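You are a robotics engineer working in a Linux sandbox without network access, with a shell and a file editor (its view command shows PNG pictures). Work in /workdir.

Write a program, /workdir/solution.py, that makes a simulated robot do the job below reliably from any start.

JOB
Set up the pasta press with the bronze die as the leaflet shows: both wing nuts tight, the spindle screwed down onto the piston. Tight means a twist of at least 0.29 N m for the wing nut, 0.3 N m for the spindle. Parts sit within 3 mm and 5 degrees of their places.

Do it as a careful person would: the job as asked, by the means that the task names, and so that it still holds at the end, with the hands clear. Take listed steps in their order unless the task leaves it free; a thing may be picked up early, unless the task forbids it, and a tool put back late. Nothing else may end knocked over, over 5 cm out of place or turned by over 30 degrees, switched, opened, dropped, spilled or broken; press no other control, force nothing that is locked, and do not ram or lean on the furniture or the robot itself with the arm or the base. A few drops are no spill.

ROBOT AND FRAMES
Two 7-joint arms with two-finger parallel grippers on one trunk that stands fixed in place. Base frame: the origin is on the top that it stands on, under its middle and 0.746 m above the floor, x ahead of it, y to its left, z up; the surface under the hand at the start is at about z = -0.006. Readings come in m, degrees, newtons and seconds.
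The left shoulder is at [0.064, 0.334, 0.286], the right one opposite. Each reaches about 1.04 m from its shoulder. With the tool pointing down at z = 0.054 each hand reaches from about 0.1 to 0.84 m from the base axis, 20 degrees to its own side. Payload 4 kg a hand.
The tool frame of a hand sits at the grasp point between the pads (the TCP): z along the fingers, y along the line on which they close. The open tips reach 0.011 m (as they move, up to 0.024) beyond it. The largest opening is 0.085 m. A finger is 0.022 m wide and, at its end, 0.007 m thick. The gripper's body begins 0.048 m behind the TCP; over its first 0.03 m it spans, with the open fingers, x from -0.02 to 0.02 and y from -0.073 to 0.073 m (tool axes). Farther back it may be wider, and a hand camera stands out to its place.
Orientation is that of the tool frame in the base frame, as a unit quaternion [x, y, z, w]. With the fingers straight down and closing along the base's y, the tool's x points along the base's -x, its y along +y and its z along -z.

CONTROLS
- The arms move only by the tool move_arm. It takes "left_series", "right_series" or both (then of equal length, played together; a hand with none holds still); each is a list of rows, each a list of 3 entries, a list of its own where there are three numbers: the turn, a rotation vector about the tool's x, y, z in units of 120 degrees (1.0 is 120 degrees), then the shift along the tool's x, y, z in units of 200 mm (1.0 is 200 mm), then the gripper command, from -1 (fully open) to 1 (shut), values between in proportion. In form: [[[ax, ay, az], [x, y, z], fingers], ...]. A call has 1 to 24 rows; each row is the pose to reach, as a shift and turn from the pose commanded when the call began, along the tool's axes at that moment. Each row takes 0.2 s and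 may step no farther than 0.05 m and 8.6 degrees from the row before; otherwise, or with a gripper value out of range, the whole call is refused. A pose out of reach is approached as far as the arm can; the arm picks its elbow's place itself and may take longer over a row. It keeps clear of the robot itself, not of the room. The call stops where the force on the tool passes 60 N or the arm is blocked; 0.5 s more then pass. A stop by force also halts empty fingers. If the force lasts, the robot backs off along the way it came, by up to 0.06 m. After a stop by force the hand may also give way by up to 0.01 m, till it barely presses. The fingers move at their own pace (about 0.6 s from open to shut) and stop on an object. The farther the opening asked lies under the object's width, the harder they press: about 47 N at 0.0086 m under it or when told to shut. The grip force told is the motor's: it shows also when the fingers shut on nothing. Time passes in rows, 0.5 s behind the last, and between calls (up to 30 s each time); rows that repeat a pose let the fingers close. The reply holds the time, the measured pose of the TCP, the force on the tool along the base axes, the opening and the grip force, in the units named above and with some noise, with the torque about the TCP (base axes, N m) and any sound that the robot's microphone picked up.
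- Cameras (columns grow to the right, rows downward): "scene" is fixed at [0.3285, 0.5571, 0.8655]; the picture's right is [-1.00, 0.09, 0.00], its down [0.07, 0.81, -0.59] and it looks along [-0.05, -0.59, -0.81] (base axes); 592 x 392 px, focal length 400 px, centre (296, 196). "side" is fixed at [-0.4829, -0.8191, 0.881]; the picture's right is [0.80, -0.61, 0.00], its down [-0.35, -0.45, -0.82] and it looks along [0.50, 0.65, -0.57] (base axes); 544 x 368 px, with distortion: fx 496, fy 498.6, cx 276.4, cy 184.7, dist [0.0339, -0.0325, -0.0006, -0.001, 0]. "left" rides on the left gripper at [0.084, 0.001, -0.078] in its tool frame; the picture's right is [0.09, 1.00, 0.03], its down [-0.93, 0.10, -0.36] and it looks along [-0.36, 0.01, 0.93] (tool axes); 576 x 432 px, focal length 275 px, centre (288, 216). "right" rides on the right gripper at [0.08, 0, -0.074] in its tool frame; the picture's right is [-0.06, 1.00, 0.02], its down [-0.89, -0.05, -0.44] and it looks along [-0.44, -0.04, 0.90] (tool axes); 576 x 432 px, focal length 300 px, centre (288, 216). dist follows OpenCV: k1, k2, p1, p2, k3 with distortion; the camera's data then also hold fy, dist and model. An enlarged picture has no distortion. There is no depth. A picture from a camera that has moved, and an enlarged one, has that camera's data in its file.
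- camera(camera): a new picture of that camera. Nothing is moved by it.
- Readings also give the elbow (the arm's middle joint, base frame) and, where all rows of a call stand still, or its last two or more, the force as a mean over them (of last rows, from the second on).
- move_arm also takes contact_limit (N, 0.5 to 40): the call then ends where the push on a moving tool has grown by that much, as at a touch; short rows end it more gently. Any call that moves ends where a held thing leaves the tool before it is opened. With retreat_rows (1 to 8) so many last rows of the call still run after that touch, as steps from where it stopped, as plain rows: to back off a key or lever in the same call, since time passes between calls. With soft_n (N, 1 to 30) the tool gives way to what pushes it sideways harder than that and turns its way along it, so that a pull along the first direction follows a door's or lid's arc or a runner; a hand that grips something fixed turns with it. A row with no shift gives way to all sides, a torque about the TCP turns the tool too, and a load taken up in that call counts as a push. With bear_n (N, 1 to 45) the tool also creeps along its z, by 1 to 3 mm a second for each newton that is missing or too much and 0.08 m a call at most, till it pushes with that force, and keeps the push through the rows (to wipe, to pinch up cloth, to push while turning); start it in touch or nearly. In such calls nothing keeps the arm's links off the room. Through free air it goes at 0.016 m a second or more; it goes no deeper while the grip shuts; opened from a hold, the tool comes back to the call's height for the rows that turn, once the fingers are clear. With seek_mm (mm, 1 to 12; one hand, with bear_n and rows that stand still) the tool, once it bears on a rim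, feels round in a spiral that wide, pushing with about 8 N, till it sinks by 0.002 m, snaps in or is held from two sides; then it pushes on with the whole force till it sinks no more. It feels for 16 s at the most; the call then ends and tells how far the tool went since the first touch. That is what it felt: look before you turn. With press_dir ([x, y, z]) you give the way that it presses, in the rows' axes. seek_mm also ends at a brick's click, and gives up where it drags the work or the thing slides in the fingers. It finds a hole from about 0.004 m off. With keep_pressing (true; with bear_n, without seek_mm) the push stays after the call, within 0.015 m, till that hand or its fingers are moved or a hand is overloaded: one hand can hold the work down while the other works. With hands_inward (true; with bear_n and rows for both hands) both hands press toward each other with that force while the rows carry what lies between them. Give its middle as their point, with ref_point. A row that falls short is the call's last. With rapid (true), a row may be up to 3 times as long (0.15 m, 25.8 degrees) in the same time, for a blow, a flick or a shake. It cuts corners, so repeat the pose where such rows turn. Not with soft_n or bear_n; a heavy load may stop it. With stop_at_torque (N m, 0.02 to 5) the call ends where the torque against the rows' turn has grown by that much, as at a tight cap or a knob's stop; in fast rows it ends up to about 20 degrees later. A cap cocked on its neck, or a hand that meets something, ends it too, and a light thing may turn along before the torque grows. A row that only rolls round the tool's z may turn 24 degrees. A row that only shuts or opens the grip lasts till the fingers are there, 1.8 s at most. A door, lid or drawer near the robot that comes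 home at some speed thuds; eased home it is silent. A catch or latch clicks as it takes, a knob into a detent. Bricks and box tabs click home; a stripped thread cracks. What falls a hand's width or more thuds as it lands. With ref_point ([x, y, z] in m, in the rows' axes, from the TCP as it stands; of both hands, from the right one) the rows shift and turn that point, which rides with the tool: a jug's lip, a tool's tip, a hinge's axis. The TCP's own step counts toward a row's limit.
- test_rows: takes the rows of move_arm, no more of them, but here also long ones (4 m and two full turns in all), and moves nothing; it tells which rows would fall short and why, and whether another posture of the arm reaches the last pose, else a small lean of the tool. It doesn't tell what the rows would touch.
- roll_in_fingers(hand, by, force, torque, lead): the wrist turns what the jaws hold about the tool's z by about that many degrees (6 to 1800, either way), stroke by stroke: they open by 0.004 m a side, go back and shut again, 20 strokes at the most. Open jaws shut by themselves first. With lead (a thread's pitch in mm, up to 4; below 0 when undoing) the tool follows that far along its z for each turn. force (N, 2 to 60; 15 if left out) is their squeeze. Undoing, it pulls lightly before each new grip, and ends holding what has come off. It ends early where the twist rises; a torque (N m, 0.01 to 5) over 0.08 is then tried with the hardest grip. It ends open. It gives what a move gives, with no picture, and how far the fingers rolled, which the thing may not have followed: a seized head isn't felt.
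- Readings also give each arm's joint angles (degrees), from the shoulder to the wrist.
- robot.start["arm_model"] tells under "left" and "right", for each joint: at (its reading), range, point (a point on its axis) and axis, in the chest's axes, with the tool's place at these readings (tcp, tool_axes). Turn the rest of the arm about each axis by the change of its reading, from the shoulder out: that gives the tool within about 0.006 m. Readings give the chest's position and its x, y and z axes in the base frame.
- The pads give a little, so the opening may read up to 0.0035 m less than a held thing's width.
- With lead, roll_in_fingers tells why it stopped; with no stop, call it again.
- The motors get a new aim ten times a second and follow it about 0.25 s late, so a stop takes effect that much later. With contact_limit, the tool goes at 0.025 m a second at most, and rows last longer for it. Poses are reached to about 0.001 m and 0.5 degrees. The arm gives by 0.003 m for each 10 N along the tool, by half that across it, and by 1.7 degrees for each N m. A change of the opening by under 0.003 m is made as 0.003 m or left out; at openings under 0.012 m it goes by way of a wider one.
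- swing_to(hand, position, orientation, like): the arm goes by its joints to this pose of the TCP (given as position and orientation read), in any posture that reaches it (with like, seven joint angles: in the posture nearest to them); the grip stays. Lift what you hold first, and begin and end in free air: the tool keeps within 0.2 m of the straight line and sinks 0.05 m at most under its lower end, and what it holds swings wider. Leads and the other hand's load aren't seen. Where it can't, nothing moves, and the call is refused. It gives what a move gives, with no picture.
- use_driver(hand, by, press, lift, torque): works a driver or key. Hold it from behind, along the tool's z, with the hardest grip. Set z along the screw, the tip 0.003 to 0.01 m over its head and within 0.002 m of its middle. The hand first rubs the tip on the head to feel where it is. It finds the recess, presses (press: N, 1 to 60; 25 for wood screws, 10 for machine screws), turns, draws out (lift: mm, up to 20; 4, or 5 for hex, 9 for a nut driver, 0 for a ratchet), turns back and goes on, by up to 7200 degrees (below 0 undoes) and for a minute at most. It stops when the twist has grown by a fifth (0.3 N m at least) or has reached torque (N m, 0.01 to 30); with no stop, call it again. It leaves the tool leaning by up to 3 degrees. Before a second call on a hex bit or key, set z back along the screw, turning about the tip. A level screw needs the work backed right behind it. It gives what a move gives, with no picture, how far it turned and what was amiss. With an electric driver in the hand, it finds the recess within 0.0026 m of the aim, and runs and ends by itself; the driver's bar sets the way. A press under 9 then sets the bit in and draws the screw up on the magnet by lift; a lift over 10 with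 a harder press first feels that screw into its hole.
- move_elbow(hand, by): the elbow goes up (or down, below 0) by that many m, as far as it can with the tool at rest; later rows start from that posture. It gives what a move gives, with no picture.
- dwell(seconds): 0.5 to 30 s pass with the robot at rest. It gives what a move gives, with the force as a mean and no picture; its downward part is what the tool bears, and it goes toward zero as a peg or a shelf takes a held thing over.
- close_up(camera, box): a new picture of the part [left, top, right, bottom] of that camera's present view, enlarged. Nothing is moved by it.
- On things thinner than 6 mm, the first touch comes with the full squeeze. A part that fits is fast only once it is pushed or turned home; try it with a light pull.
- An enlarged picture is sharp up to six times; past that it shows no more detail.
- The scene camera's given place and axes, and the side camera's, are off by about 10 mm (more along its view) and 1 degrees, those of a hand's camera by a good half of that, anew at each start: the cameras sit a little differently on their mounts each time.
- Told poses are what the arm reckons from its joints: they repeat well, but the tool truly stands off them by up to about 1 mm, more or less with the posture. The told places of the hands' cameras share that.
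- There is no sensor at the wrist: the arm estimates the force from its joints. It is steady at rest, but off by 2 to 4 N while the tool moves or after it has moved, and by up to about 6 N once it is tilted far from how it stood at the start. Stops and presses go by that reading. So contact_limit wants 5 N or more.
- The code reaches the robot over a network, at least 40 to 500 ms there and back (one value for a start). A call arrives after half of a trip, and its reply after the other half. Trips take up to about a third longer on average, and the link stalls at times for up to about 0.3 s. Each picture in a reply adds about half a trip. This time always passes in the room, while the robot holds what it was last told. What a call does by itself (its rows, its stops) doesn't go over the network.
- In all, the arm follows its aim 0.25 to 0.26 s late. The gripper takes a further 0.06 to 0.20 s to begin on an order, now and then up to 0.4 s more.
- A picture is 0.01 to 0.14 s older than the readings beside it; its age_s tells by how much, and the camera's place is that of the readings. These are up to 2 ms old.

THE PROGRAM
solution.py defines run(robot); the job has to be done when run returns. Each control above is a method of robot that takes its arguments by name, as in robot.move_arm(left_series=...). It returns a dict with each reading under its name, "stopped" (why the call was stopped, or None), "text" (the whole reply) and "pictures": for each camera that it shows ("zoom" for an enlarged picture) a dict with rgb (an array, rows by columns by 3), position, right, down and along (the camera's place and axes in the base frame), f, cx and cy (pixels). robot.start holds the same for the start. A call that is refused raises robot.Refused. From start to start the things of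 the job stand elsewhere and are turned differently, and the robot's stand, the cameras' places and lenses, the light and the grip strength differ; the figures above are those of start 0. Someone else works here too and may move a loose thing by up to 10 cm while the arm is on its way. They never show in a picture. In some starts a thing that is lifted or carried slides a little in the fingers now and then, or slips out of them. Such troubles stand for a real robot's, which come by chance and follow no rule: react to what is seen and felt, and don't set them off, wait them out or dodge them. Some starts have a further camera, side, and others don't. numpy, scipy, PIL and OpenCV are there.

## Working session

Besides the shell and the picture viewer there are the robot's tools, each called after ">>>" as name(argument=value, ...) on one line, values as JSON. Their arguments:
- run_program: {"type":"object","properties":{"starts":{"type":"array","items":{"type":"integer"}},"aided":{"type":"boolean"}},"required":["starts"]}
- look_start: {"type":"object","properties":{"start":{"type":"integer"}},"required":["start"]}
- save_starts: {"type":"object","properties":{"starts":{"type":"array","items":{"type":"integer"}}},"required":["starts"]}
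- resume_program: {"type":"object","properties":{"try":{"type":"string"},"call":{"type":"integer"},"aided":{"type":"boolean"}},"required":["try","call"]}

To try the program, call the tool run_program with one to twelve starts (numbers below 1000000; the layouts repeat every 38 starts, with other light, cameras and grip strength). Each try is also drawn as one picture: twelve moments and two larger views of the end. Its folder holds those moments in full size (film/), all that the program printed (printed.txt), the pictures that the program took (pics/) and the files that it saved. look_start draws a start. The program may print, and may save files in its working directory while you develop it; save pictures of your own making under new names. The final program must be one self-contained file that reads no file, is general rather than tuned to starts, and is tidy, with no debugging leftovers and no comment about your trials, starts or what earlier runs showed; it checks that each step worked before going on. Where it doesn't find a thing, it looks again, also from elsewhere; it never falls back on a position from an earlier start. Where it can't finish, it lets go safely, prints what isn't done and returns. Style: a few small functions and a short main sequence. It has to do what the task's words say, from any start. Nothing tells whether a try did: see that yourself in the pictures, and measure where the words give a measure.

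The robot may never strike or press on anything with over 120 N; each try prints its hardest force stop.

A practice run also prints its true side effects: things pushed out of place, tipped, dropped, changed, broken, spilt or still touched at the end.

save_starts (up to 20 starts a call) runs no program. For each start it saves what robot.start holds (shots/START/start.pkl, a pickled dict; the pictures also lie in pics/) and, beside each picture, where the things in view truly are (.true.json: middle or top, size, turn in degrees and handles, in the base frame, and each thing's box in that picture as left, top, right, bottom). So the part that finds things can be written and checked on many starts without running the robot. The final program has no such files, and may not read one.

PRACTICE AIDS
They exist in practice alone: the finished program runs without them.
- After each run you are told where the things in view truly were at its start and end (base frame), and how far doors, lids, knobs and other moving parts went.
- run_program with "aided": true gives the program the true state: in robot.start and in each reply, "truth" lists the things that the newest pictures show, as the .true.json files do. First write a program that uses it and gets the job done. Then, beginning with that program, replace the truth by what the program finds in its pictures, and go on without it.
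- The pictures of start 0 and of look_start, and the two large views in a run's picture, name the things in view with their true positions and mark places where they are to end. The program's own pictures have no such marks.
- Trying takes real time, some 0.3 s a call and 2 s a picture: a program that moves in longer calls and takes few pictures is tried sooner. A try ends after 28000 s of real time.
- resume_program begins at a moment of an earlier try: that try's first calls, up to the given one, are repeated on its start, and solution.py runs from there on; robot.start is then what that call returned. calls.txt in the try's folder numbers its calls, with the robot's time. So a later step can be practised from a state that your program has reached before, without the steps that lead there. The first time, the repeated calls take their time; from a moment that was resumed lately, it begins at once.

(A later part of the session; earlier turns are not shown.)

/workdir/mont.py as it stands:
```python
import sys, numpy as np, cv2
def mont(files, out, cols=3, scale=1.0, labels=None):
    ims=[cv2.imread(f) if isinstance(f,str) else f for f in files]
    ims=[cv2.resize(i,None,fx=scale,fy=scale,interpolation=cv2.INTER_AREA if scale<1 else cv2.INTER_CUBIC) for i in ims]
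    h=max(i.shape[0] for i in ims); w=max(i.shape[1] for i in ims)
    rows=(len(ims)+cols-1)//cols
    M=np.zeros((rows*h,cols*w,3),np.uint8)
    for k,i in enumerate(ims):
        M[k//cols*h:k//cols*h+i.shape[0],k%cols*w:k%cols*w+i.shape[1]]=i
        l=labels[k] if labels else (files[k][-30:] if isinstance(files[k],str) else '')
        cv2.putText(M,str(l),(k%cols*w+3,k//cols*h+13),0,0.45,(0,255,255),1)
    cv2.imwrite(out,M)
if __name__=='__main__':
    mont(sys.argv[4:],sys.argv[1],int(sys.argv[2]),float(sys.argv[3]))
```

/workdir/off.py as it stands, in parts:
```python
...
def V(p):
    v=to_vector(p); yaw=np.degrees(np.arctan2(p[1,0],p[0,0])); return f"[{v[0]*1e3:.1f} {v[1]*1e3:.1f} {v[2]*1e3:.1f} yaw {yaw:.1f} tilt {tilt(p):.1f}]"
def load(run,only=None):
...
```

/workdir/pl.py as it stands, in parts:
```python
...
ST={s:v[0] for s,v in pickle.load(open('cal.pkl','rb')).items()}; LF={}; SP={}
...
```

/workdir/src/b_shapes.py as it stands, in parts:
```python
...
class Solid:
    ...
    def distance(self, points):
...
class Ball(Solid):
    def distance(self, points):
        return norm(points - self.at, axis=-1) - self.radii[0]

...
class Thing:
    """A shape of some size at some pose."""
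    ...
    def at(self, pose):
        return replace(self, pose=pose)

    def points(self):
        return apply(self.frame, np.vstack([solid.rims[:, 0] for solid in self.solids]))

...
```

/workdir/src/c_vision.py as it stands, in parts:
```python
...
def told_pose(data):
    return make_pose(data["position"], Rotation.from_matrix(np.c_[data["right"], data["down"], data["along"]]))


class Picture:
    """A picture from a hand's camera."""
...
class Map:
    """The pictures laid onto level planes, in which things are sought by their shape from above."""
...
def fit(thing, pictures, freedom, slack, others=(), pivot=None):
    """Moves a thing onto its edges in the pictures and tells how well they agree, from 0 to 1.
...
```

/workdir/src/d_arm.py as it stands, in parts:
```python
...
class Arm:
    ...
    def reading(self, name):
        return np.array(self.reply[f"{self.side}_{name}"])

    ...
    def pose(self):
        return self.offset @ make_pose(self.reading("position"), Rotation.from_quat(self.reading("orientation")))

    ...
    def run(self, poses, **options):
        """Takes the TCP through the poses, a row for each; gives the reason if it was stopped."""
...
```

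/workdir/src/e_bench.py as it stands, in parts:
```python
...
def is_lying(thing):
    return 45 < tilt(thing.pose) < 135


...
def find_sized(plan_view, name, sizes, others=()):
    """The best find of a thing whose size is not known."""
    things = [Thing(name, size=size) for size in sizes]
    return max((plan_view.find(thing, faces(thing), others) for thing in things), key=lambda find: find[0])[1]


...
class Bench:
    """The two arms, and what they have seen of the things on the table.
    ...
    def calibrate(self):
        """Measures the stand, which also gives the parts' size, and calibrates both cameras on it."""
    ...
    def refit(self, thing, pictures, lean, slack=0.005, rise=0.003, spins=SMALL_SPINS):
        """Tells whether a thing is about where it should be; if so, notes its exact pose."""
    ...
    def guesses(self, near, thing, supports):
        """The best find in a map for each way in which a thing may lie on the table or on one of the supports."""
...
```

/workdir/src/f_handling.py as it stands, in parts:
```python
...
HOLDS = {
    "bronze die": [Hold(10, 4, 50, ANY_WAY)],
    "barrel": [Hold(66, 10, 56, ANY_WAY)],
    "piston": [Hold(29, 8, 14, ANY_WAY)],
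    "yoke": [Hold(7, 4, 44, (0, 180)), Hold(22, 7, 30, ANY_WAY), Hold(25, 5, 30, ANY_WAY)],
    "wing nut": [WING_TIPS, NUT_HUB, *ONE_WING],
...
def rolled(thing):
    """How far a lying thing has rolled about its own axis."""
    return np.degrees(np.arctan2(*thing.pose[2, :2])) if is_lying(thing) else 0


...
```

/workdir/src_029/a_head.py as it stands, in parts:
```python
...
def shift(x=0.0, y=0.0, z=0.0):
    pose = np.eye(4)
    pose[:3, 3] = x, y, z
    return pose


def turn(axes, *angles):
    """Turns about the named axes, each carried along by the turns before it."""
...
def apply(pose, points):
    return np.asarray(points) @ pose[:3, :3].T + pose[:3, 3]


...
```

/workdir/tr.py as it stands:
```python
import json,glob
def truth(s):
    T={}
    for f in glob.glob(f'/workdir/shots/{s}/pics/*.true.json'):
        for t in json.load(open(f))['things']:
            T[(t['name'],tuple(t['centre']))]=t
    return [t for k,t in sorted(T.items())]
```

View /workdir/v/a.png

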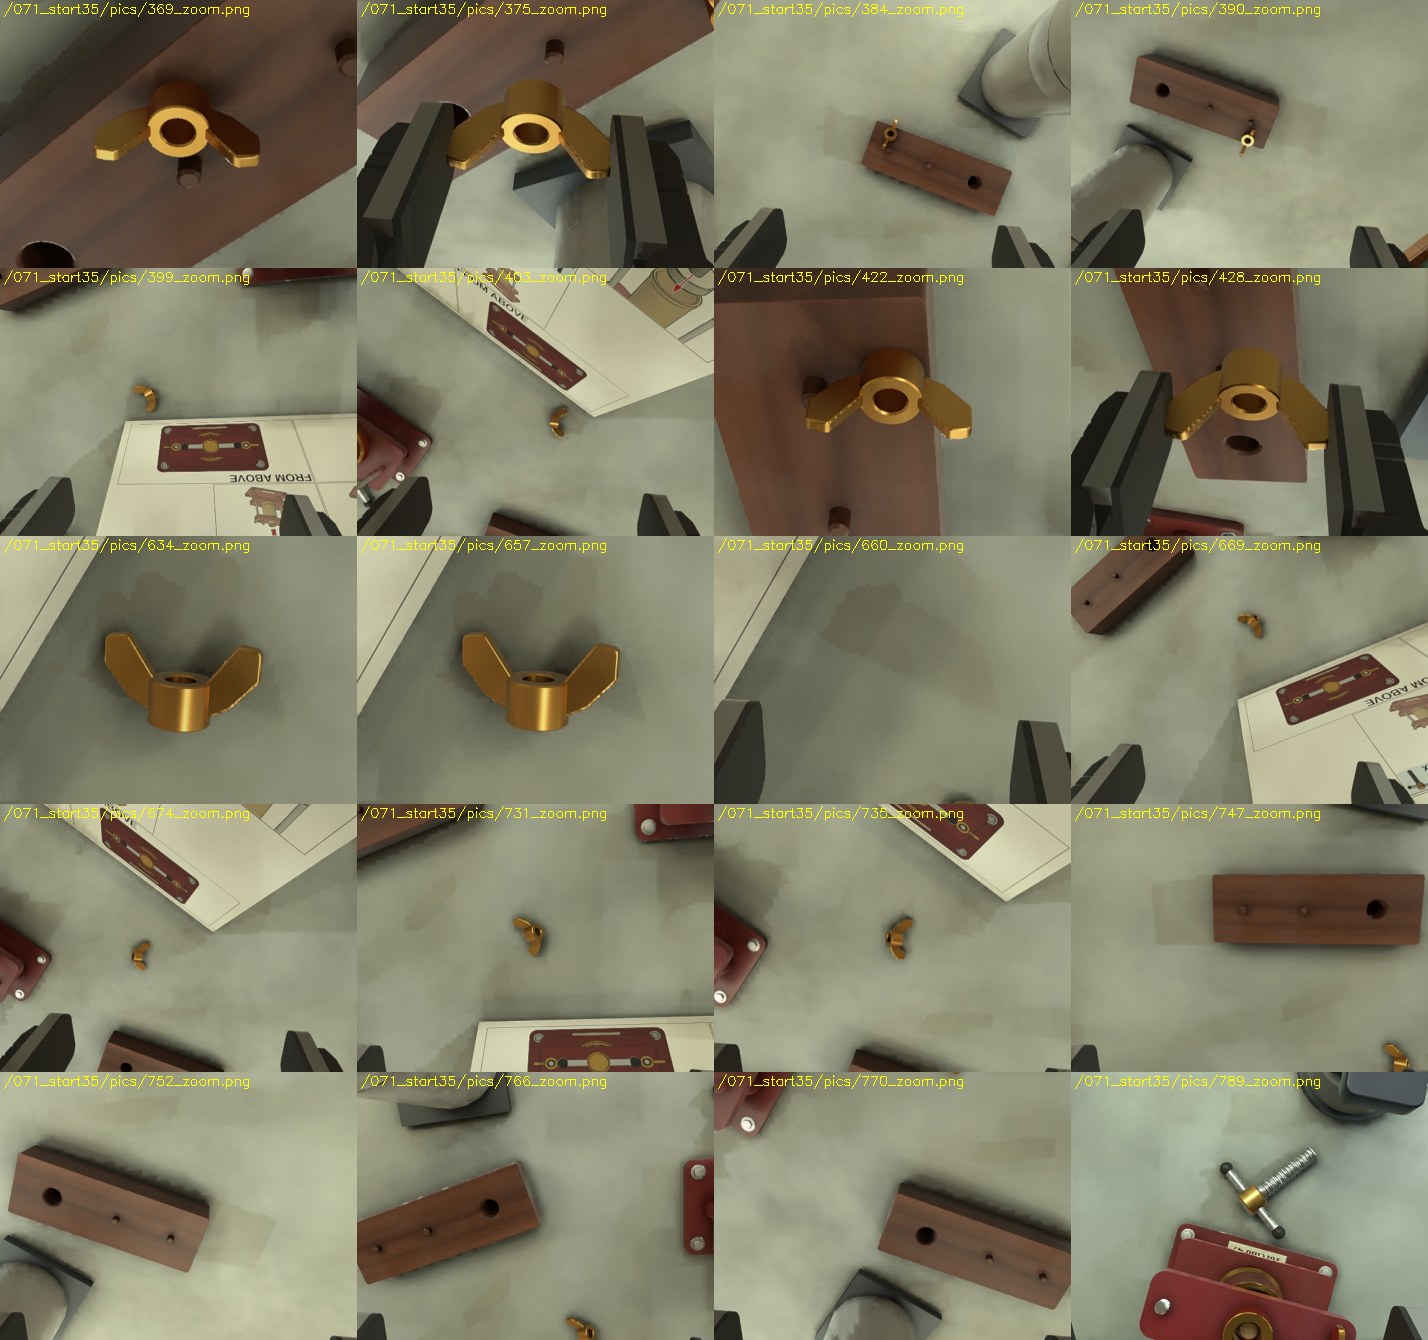

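```bash
cd /workdir && export OMP_NUM_THREADS=1 && cat > raw.py <<'E'
"""pictures of a clean run: raw(run, stand guess) -> bench, pic(n)"""
from off import *
import off,json,os
def raw(run,x,y,yaw,size):
    P=f'runs/{run}/pics/'; F={int(f.split('_')[0]):f[:-4] for f in os.listdir(P) if f.endswith('png') and f[:4]!='000_'}
    start=pickle.load(open(f"shots/{run.split('start')[1]}/start.pkl",'rb')); b=Bench(types.SimpleNamespace(start=start))
    def pic(n,side='right',w=.085):
        d=json.load(open(P+F[n]+'.json')); d['rgb']=cv2.imread(P+F[n]+'.png')[...,::-1]; a=b.arms[side=='right']; p=told_pose(d)@inv(a.mount)
        a.reply={side+'_position':p[:3,3],side+'_orientation':Rotation.from_matrix(p[:3,:3]).as_quat(),side+'_gripper_width':w}; return Picture(d,a)
    Z=iter(sorted(n for n in F if 'zoom' in F[n])); b.view=lambda arms,*a:pic(next(Z),arms[0].side)
    b.stand=Thing('stand',shift(x,y,-.006)@turn('z',yaw),size); b.fixed=[b.stand]
    if size: b.calibrate()
    return b,pic
_fit=fit
def loud(thing,pictures,*a,**k):
    p0=thing.pose; q=_fit(thing,pictures,*a,**k); print(f"   fit {thing.name} n{len(pictures)} q={q:.2f} {V(thing.pose)} roll {rolled(thing):.0f}"); return q
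E
cat > t35.py <<'E'
from raw import *
b,pic=raw('071_start35',.23,-.0585,86,.93); print(V(b.stand.pose),b.stand.size); s=b.stand.size; z=b.stand.pose[2,3]
b.loose=[Thing('block',shift(.208,-.36,z)@turn('z',-78),s)]
off.fit=loud
for ns,mid,reach in [((399,403),(.41,-.25),.17),((669,674),(.41,-.25),.17),((731,735),(.34,-.244),.12)]:
    near=Map([pic(n) for n in ns],shift(*mid,z),(reach,reach),reach/110); th=Thing('wing nut',size=s); print(ns)
    for sc,f in sorted(b.guesses(near,th,[]),key=lambda f:-f[0])[:4]:
        print(f'{sc:.2f}',V(f.pose)); off.fit=_f=sys.modules['raw']._fit; th.pose=f.pose; off.SEEN=0; q=b.refit(th,near.pictures,0,.003,.001); print('    ->',round(q,2),V(th.pose),round(rolled(th)))
        if is_lying(f):
            th.pose=f.pose; q=b.refit(th,near.pictures,0,.003,.001,(0,20,-20)); print('  20->',round(q,2),V(th.pose),round(rolled(th)))
E
time python3 t35.py
```

```text
[229.7 -59.0 -10.1 yaw 86.3 tilt 0.0] 0.9285664873733883
(399, 403)
0.64 [386.2 -263.4 -2.2 yaw 24.0 tilt 90.0]
    -> 0.69 [385.9 -262.7 -2.4 yaw 25.2 tilt 90.1] -4
  20-> 0.69 [385.9 -262.7 -2.4 yaw 25.2 tilt 90.1] -4
0.44 [396.4 -252.0 -2.2 yaw -12.0 tilt 90.0]
    -> 0.43 [399.3 -250.6 -2.7 yaw -14.7 tilt 89.6] -3
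  20-> 0.43 [399.3 -250.6 -2.7 yaw -14.7 tilt 89.6] -3
0.39 [444.2 -195.9 -2.2 yaw 90.0 tilt 90.0]
    -> 0.39 [444.6 -193.5 -1.5 yaw 85.3 tilt 90.1] -1
  20-> 0.39 [444.6 -193.5 -1.5 yaw 85.3 tilt 90.1] -1
0.33 [459.2 -190.7 -2.2 yaw -96.0 tilt 90.0]
    -> 0.38 [460.3 -191.3 -3.5 yaw -93.8 tilt 89.9] -1
  20-> 0.38 [460.3 -191.3 -3.5 yaw -93.8 tilt 89.9] -1
(669, 674)
0.50 [336.8 -237.1 -2.2 yaw 24.0 tilt 90.0]
    -> 0.54 [336.3 -237.4 -1.8 yaw 28.0 tilt 91.3] 3
  20-> 0.52 [336.3 -237.2 -1.5 yaw 26.8 tilt 90.9] -3
0.47 [348.5 -225.7 -2.2 yaw -12.0 tilt 90.0]
    -> 0.53 [348.9 -224.3 -2.3 yaw -12.1 tilt 90.1] -3
  20-> 0.56 [352.7 -225.1 -2.2 yaw -13.9 tilt 90.3] -19
0.38 [320.6 -250.0 -2.2 yaw 90.0 tilt 90.0]
    -> 0.31 [315.7 -250.9 -2.6 yaw 88.0 tilt 90.1] 0
  20-> 0.31 [315.7 -250.9 -2.6 yaw 88.0 tilt 90.1] 0
0.37 [262.9 -412.9 -2.2 yaw -84.0 tilt 90.0]
    -> 0.33 [266.8 -413.5 -1.9 yaw -79.0 tilt 90.1] 9
  20-> 0.38 [266.6 -413.8 -1.8 yaw -77.9 tilt 90.0] 19
(731, 735)
0.56 [338.0 -228.5 -2.2 yaw 6.0 tilt 90.0]
    -> 0.5 [340.2 -227.7 -2.0 yaw -1.0 tilt 89.8] -2
  20-> 0.5 [340.2 -227.7 -2.0 yaw -1.0 tilt 89.8] -2
0.41 [320.1 -248.5 -2.2 yaw 84.0 tilt 90.0]
    -> 0.39 [323.3 -250.2 -2.0 yaw 88.8 tilt 89.9] 1
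  20-> 0.39 [323.3 -250.2 -2.0 yaw 88.8 tilt 89.9] 1
0.40 [344.2 -225.2 -2.2 yaw -6.0 tilt 90.0]
    -> 0.48 [346.6 -225.5 -2.6 yaw -7.4 tilt 89.8] -1
  20-> 0.48 [346.6 -225.5 -2.6 yaw -7.4 tilt 89.8] -1
0.29 [329.1 -251.6 -10.1 yaw 12.0 tilt 0.0]
    -> 0.38 [329.5 -251.2 -10.1 yaw 7.7 tilt 0.0] 0
real	0m30.637s
user	0m30.564s
sys	0m0.240s
```

View /workdir/v/b.png

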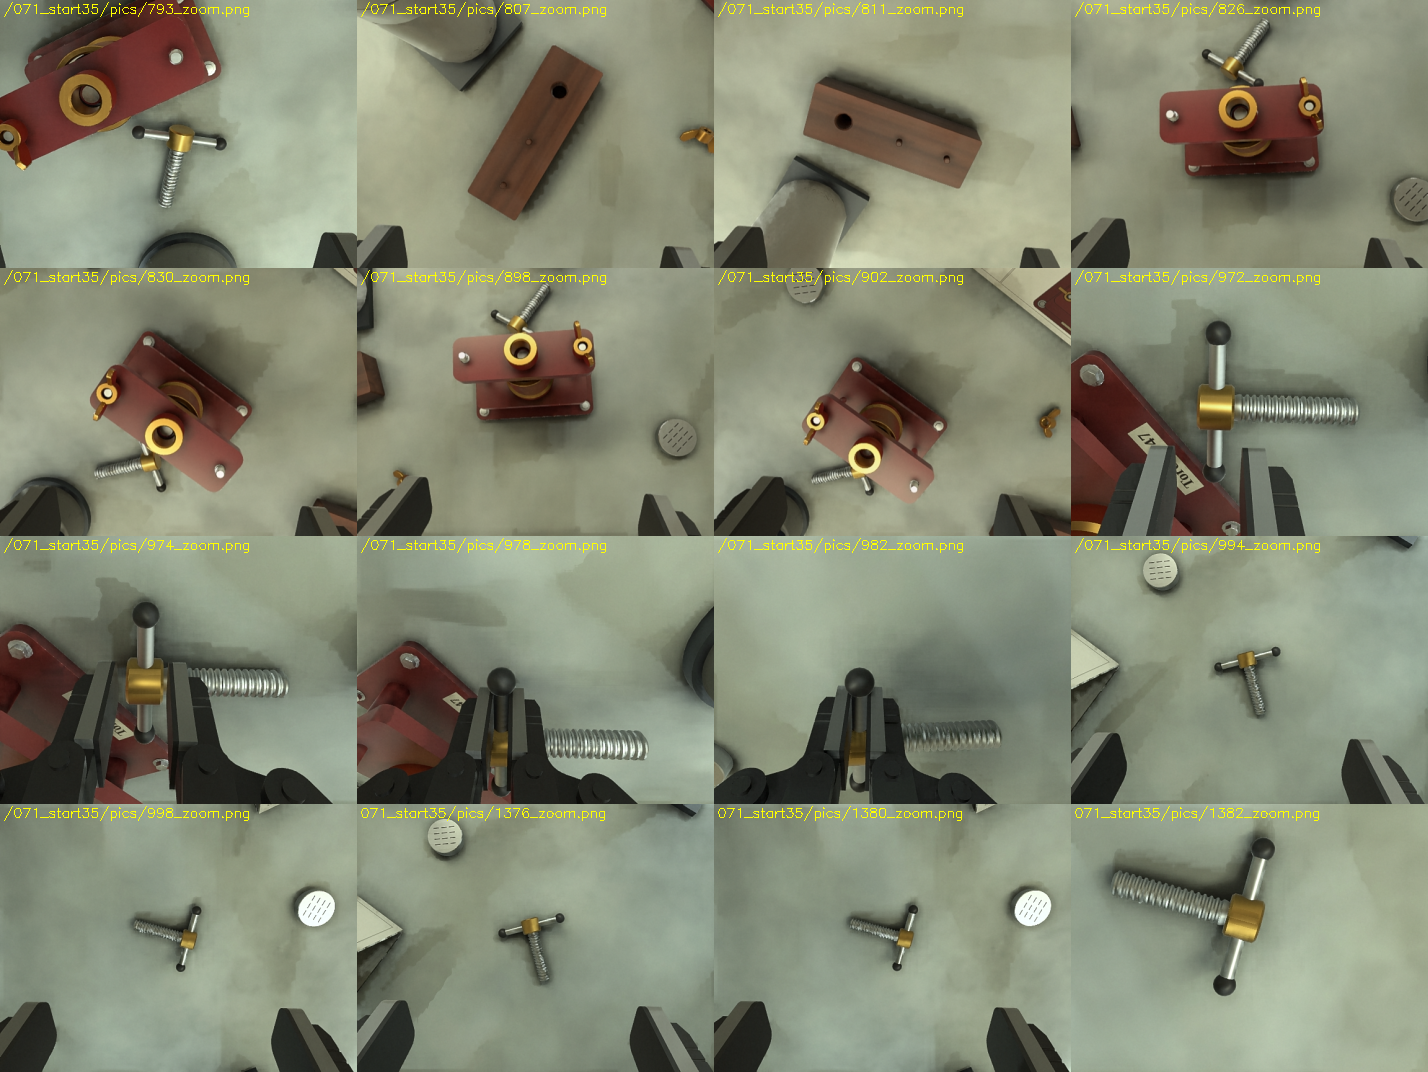

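```bash
cd /workdir && export OMP_NUM_THREADS=1 && sed -i 's/^off.fit=loud/FALLEN["wing nut"]=[90,121]/; /if is_lying(f)/,$d' t35.py && python3 t35.py; cat > t_faces.py <<'E'
from off import *
for name in HOLDS:
    t=Thing(name); P=t.points(); lo,hi=P.min(0)-.007,P.max(0)+.007; R=np.random.default_rng(0).uniform(lo,hi,(300000,3)); R=R[t.distance(R)<0]; com=R.mean(0)
    if name=='spindle': P=np.vstack([P,R])
    P=P[ConvexHull(P).vertices]-com; A,B=np.meshgrid(np.radians(np.arange(0,181,1.)),np.radians(np.arange(0,91,2.)),indexing='ij')
    U=np.dstack([np.sin(A)*np.sin(B),np.sin(A)*np.cos(B),np.cos(A)]); H=-(U@P.T).min(-1)*1e3
    from scipy.ndimage import minimum_filter
    M=(H<=minimum_filter(H,(9,7),mode='mirror')+1e-9); out={}
    for a,b in np.argwhere(M): out.setdefault(int(a),[]).append((2*int(b),round(float(H[a,b]),1)))
    print(name,(com*1e3).round(1),{a:v[:3] for a,v in out.items()})
E
python3 t_faces.py
```

```text
[229.7 -59.0 -10.1 yaw 86.3 tilt 0.0] 0.9285664873733883
(399, 403)
0.64 [386.2 -263.4 -2.2 yaw 24.0 tilt 90.0]
    -> 0.69 [385.9 -262.7 -2.4 yaw 25.2 tilt 90.1] -4
0.44 [396.4 -252.0 -2.2 yaw -12.0 tilt 90.0]
    -> 0.43 [399.3 -250.6 -2.7 yaw -14.7 tilt 89.6] -3
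0.40 [387.5 -261.2 2.0 yaw 18.0 tilt 121.0]
    -> 0.42 [385.7 -261.4 1.7 yaw 20.8 tilt 120.4] 6
0.39 [444.2 -195.9 -2.2 yaw 90.0 tilt 90.0]
    -> 0.39 [444.6 -193.5 -1.5 yaw 85.3 tilt 90.1] -1
(669, 674)
0.60 [336.5 -236.5 2.0 yaw 18.0 tilt 121.0]
    -> 0.69 [337.1 -235.9 2.3 yaw 20.3 tilt 120.6] -2
0.50 [336.8 -237.1 -2.2 yaw 24.0 tilt 90.0]
    -> 0.54 [336.3 -237.4 -1.8 yaw 28.0 tilt 91.3] 3
0.47 [348.5 -225.7 -2.2 yaw -12.0 tilt 90.0]
    -> 0.53 [348.9 -224.3 -2.3 yaw -12.1 tilt 90.1] -3
0.38 [320.6 -250.0 -2.2 yaw 90.0 tilt 90.0]
    -> 0.31 [315.7 -250.9 -2.6 yaw 88.0 tilt 90.1] 0
(731, 735)
0.68 [335.8 -236.9 2.0 yaw 24.0 tilt 121.0]
    -> 0.78 [336.8 -236.2 1.7 yaw 20.4 tilt 120.7] -1
0.56 [338.0 -228.5 -2.2 yaw 6.0 tilt 90.0]
    -> 0.5 [340.2 -227.7 -2.0 yaw -1.0 tilt 89.8] -2
0.41 [320.1 -248.5 -2.2 yaw 84.0 tilt 90.0]
    -> 0.39 [323.3 -250.2 -2.0 yaw 88.8 tilt 89.9] 1
0.40 [344.2 -225.2 -2.2 yaw -6.0 tilt 90.0]
    -> 0.48 [346.6 -225.5 -2.6 yaw -7.4 tilt 89.8] -1
bronze die [-0.  -0.1  7. ] {0: [(0, 7.0), (2, 7.0), (4, 7.0)], 90: [(20, 24.9), (50, 24.9)], 180: [(0, 7.0), (2, 7.0), (4, 7.0)]}
barrel [-0.1 -0.1 32.5] {0: [(0, 32.5), (2, 32.5), (4, 32.5)], 92: [(26, 29.4), (50, 29.4)], 180: [(0, 43.5), (2, 43.5), (4, 43.5)]}
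piston [-0.1 -0.   8.7] {0: [(0, 8.7), (2, 8.7), (4, 8.7)], 90: [(8, 23.3), (34, 23.2), (66, 23.2)], 125: [(6, 20.5), (18, 20.5), (30, 20.5)], 180: [(0, 27.3), (2, 27.3), (4, 27.3)]}
yoke [-0.1 -0.   7.8] {0: [(0, 7.8), (2, 7.8), (4, 7.8)], 90: [(0, 22.0), (90, 67.9)], 112: [(0, 22.0)], 180: [(0, 22.2), (2, 22.2), (4, 22.2)]}
wing nut [ 0.  -0.1  8.5] {0: [(0, 8.5), (2, 8.5), (4, 8.5)], 47: [(82, 12.0)], 90: [(4, 8.4), (16, 8.4)], 121: [(0, 8.6)], 180: [(0, 13.9), (2, 13.9), (4, 13.9)]}
spindle [-0.1  0.  60.8] {0: [(0, 60.8), (2, 60.8), (4, 60.8)], 86: [(4, 12.2)], 180: [(0, 29.2), (2, 29.2), (4, 29.2)]}
```

```bash
cd /workdir && export OMP_NUM_THREADS=1
cat > t33.py <<'E'
from raw import *
for s in (33,34,71,72):
    S=pickle.load(open(f'shots/{s}/start.pkl','rb')); b=Bench(types.SimpleNamespace(start=S)); P=[Picture(S['pictures'][a.side],a) for a in b.arms]
    t0=time.time(); g=find_sized(Map(P,shift(.425,-.05,-.006),(.375,.45),.003),'stand',np.arange(.94,1.07,.03)); print(s,V(g.pose),round(time.time()-t0))
    for p in P:
        t=g.at(g.pose); q=fit(t,[p],[.02,.02,0,0,0,5,.03],.018); T=t.pose@turn('z',-90); a=p.arm
        print('  ',a.side,round(q,2),V(t.pose),round(t.size,3),'tcp',a.pose[:3,3],'in table frame: tcp',apply(inv(T),a.pose[:3,3]).round(2),'elbow',apply(inv(T),a.reading('elbow')).round(2),'shoulder',apply(inv(T),a.shoulder).round(2),a.reading('joint angles').round())
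E
python3 t33.py; python3 mont.py v/a.png 2 1.25 shots/7[12]/pics/000_s*e.png shots/12/pics/000_side.png shots/33/pics/000_left.png
```

```text
33 [509.0 -44.0 -6.0 yaw 176.0 tilt 0.0] 1
   left 0.66 [506.0 -43.5 -6.0 yaw 176.2 tilt 0.0] 0.994 tcp [0.3518 0.1319 0.3721] in table frame: tcp [0.16 0.17 0.38] elbow [0.35 0.42 0.71] shoulder [0.34 0.47 0.29] [  9.   7. -29.  88.   3.  86. 143.]
   right 0.8 [507.8 -44.6 -6.0 yaw 176.5 tilt 0.0] 0.997 tcp [ 0.4771 -0.261   0.3124] in table frame: tcp [-0.22  0.02  0.32] elbow [-0.42  0.25  0.66] shoulder [-0.31  0.43  0.29] [-33.  31. -70.  85.  29.  84. 143.]
34 [533.0 -47.0 -6.0 yaw 176.0 tilt 0.0] 1
   left 0.75 [532.2 -43.2 -6.0 yaw 174.7 tilt 0.0] 0.981 tcp [0.4315 0.1578 0.3657] in table frame: tcp [0.19 0.12 0.37] elbow [0.35 0.39 0.7 ] shoulder [0.33 0.5  0.29] [ -0.  16. -34.  80.   9.  87. 147.]
   right 0.74 [530.3 -50.5 -6.0 yaw 173.3 tilt 0.0] 0.952 tcp [ 0.4241 -0.1771  0.305 ] in table frame: tcp [-0.14  0.09  0.31] elbow [-0.38  0.29  0.68] shoulder [-0.33  0.43  0.29] [-20.  22. -61.  91.  20.  78. 137.]
71 [500.0 -50.0 -6.0 yaw 176.0 tilt 0.0] 1
   left 0.79 [508.7 -43.6 -6.0 yaw 175.7 tilt 0.0] 0.996 tcp [0.4298 0.1629 0.3204] in table frame: tcp [0.2  0.09 0.33] elbow [0.34 0.37 0.7 ] shoulder [0.34 0.48 0.29] [  5.  15. -26.  88.   7.  78. 149.]
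   right 0.77 [498.5 -51.8 -6.0 yaw 175.7 tilt 0.0] 0.996 tcp [ 0.3283 -0.183   0.3953] in table frame: tcp [-0.14  0.16  0.4 ] elbow [-0.32  0.42  0.71] shoulder [-0.31  0.42  0.29] [ 28.  -1.  -1.  91.   0.  90. 152.]
72 [530.0 -47.0 -6.0 yaw 176.0 tilt 0.0] 1
   left 0.71 [531.8 -48.2 -6.0 yaw 174.5 tilt 0.0] 0.972 tcp [0.4078 0.2126 0.314 ] in table frame: tcp [0.25 0.15 0.32] elbow [0.36 0.43 0.71] shoulder [0.33 0.51 0.29] [-13.  12. -38.  95.   7.  76. 154.]
   right 0.7 [531.2 -43.2 -6.0 yaw 174.6 tilt 0.0] 0.966 tcp [ 0.412  -0.2048  0.3428] in table frame: tcp [-0.17  0.1   0.35] elbow [-0.38  0.33  0.69] shoulder [-0.33  0.44  0.29] [-27.  17. -62.  89.  15.  83. 144.]
```

View /workdir/v/a.png

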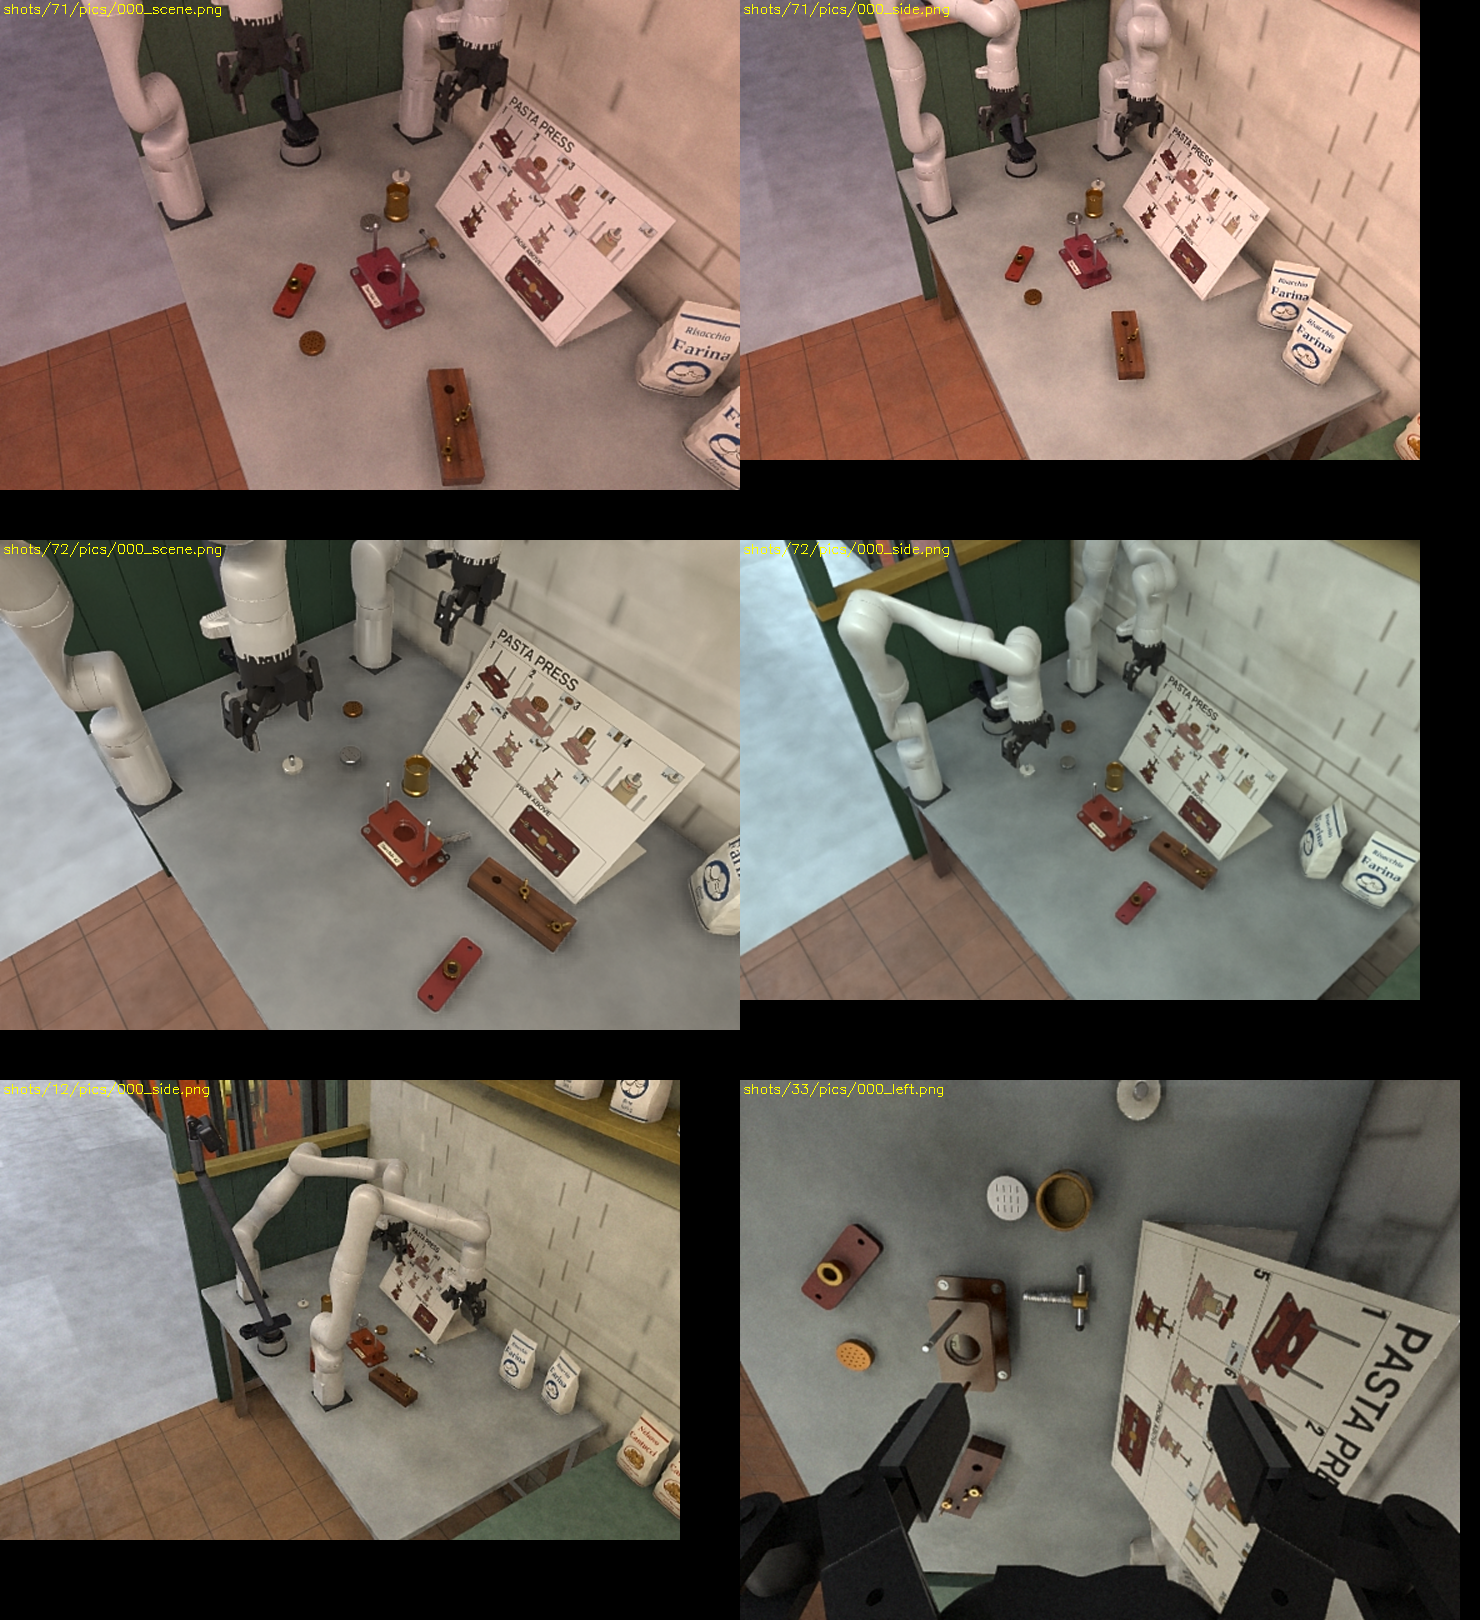

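```bash
cd /workdir && export OMP_NUM_THREADS=1 && cat > t_geo.py <<'E'
from pl import *
import json
T=ST[12]@turn('z',-90); print(V(ST[12]))
for s in range(58):
    try: H=[(t['name'],apply(inv(ST[s%38]@turn('z',-90)),t['centre']).round(2),t.get('foot_top_z')) for t in truth(s) if t['centre'][2]>.4]
    except Exception as e: continue
    if H: print(s,H)
def ray(s,cam,u,v,T):
    d=json.load(open(f'shots/{s}/pics/000_{cam}.json')); C=inv(T)@told_pose(d)
    K=np.array([[d['f'],0,d['cx']],[0,d.get('fy',d['f']),d['cy']],[0,0,1]]); x,y=cv2.undistortPoints(np.array([[[u,v]]],float),K,np.array(d.get('dist',[0]*5),float))[0,0]
    return C[:3,3],C[:3,:3]@[x,y,1]
def hit(r,ax,val): return (r[0]+r[1]*(val-r[0][ax])/r[1][ax]).round(3)
T33=shift(.506,-.045,-.007)@turn('z',86)
for u,v in [(1360,1085),(1312,1232)]: print('back edge',hit(ray(33,'left',(u-740)/1.25,(v-1080)/1.25,T33),2,0))
for u,v in [(146,20),(143,280)]: print('front edge',hit(ray(33,'right',u,v,T33),2,0))
for u,v in [(520,1095),(678,1160),(510,1103),(678,1175)]:
    r=ray(12,'side',u/1.25,(v-1080)/1.25,T); print('shelf',r[0].round(2),[hit(r,0,x) for x in(.2,.25,.3)])
for s in (12,33): print(s,[(t['name'],apply(inv(T if s==12 else T33),t['centre']).round(2),t['size']) for t in truth(s) if t['name'] not in N])
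E
python3 t_geo.py; python3 mont.py v/a.png 4 0.6 $(ls shots/{?,1?,2?}/pics/000_side.png)
```

```text
[287.1 -198.2 -8.0 yaw 90.9 tilt 0.0]
back edge [ 0.438  0.33  -0.   ]
back edge [0.446 0.179 0.   ]
front edge [-0.377  0.12   0.   ]
front edge [-0.372 -0.198  0.   ]
shelf [-0.93 -1.4   1.52] [array([ 0.2  , -0.353,  0.997]), array([ 0.25 , -0.307,  0.974]), array([ 0.3  , -0.26 ,  0.951])]
shelf [-0.93 -1.4   1.52] [array([ 0.2  , -0.778,  0.997]), array([ 0.25 , -0.75 ,  0.974]), array([ 0.3  , -0.722,  0.951])]
shelf [-0.93 -1.4   1.52] [array([ 0.2  , -0.326,  0.969]), array([ 0.25 , -0.278,  0.945]), array([ 0.3  , -0.231,  0.921])]
shelf [-0.93 -1.4   1.52] [array([ 0.2  , -0.788,  0.97 ]), array([ 0.25 , -0.761,  0.946]), array([ 0.3  , -0.734,  0.921])]
12 [('flour bag', array([ 0.35, -0.38,  0.1 ]), [0.099, 0.063, 0.194]), ('flour bag', array([ 0.4 , -0.54,  0.1 ]), [0.099, 0.063, 0.194]), ('leaflet', array([0.34, 0.1 , 0.13]), [0.412, 0.189, 0.26])]
33 [('leaflet', array([ 0.33, -0.05,  0.14]), [0.442, 0.203, 0.279])]
```

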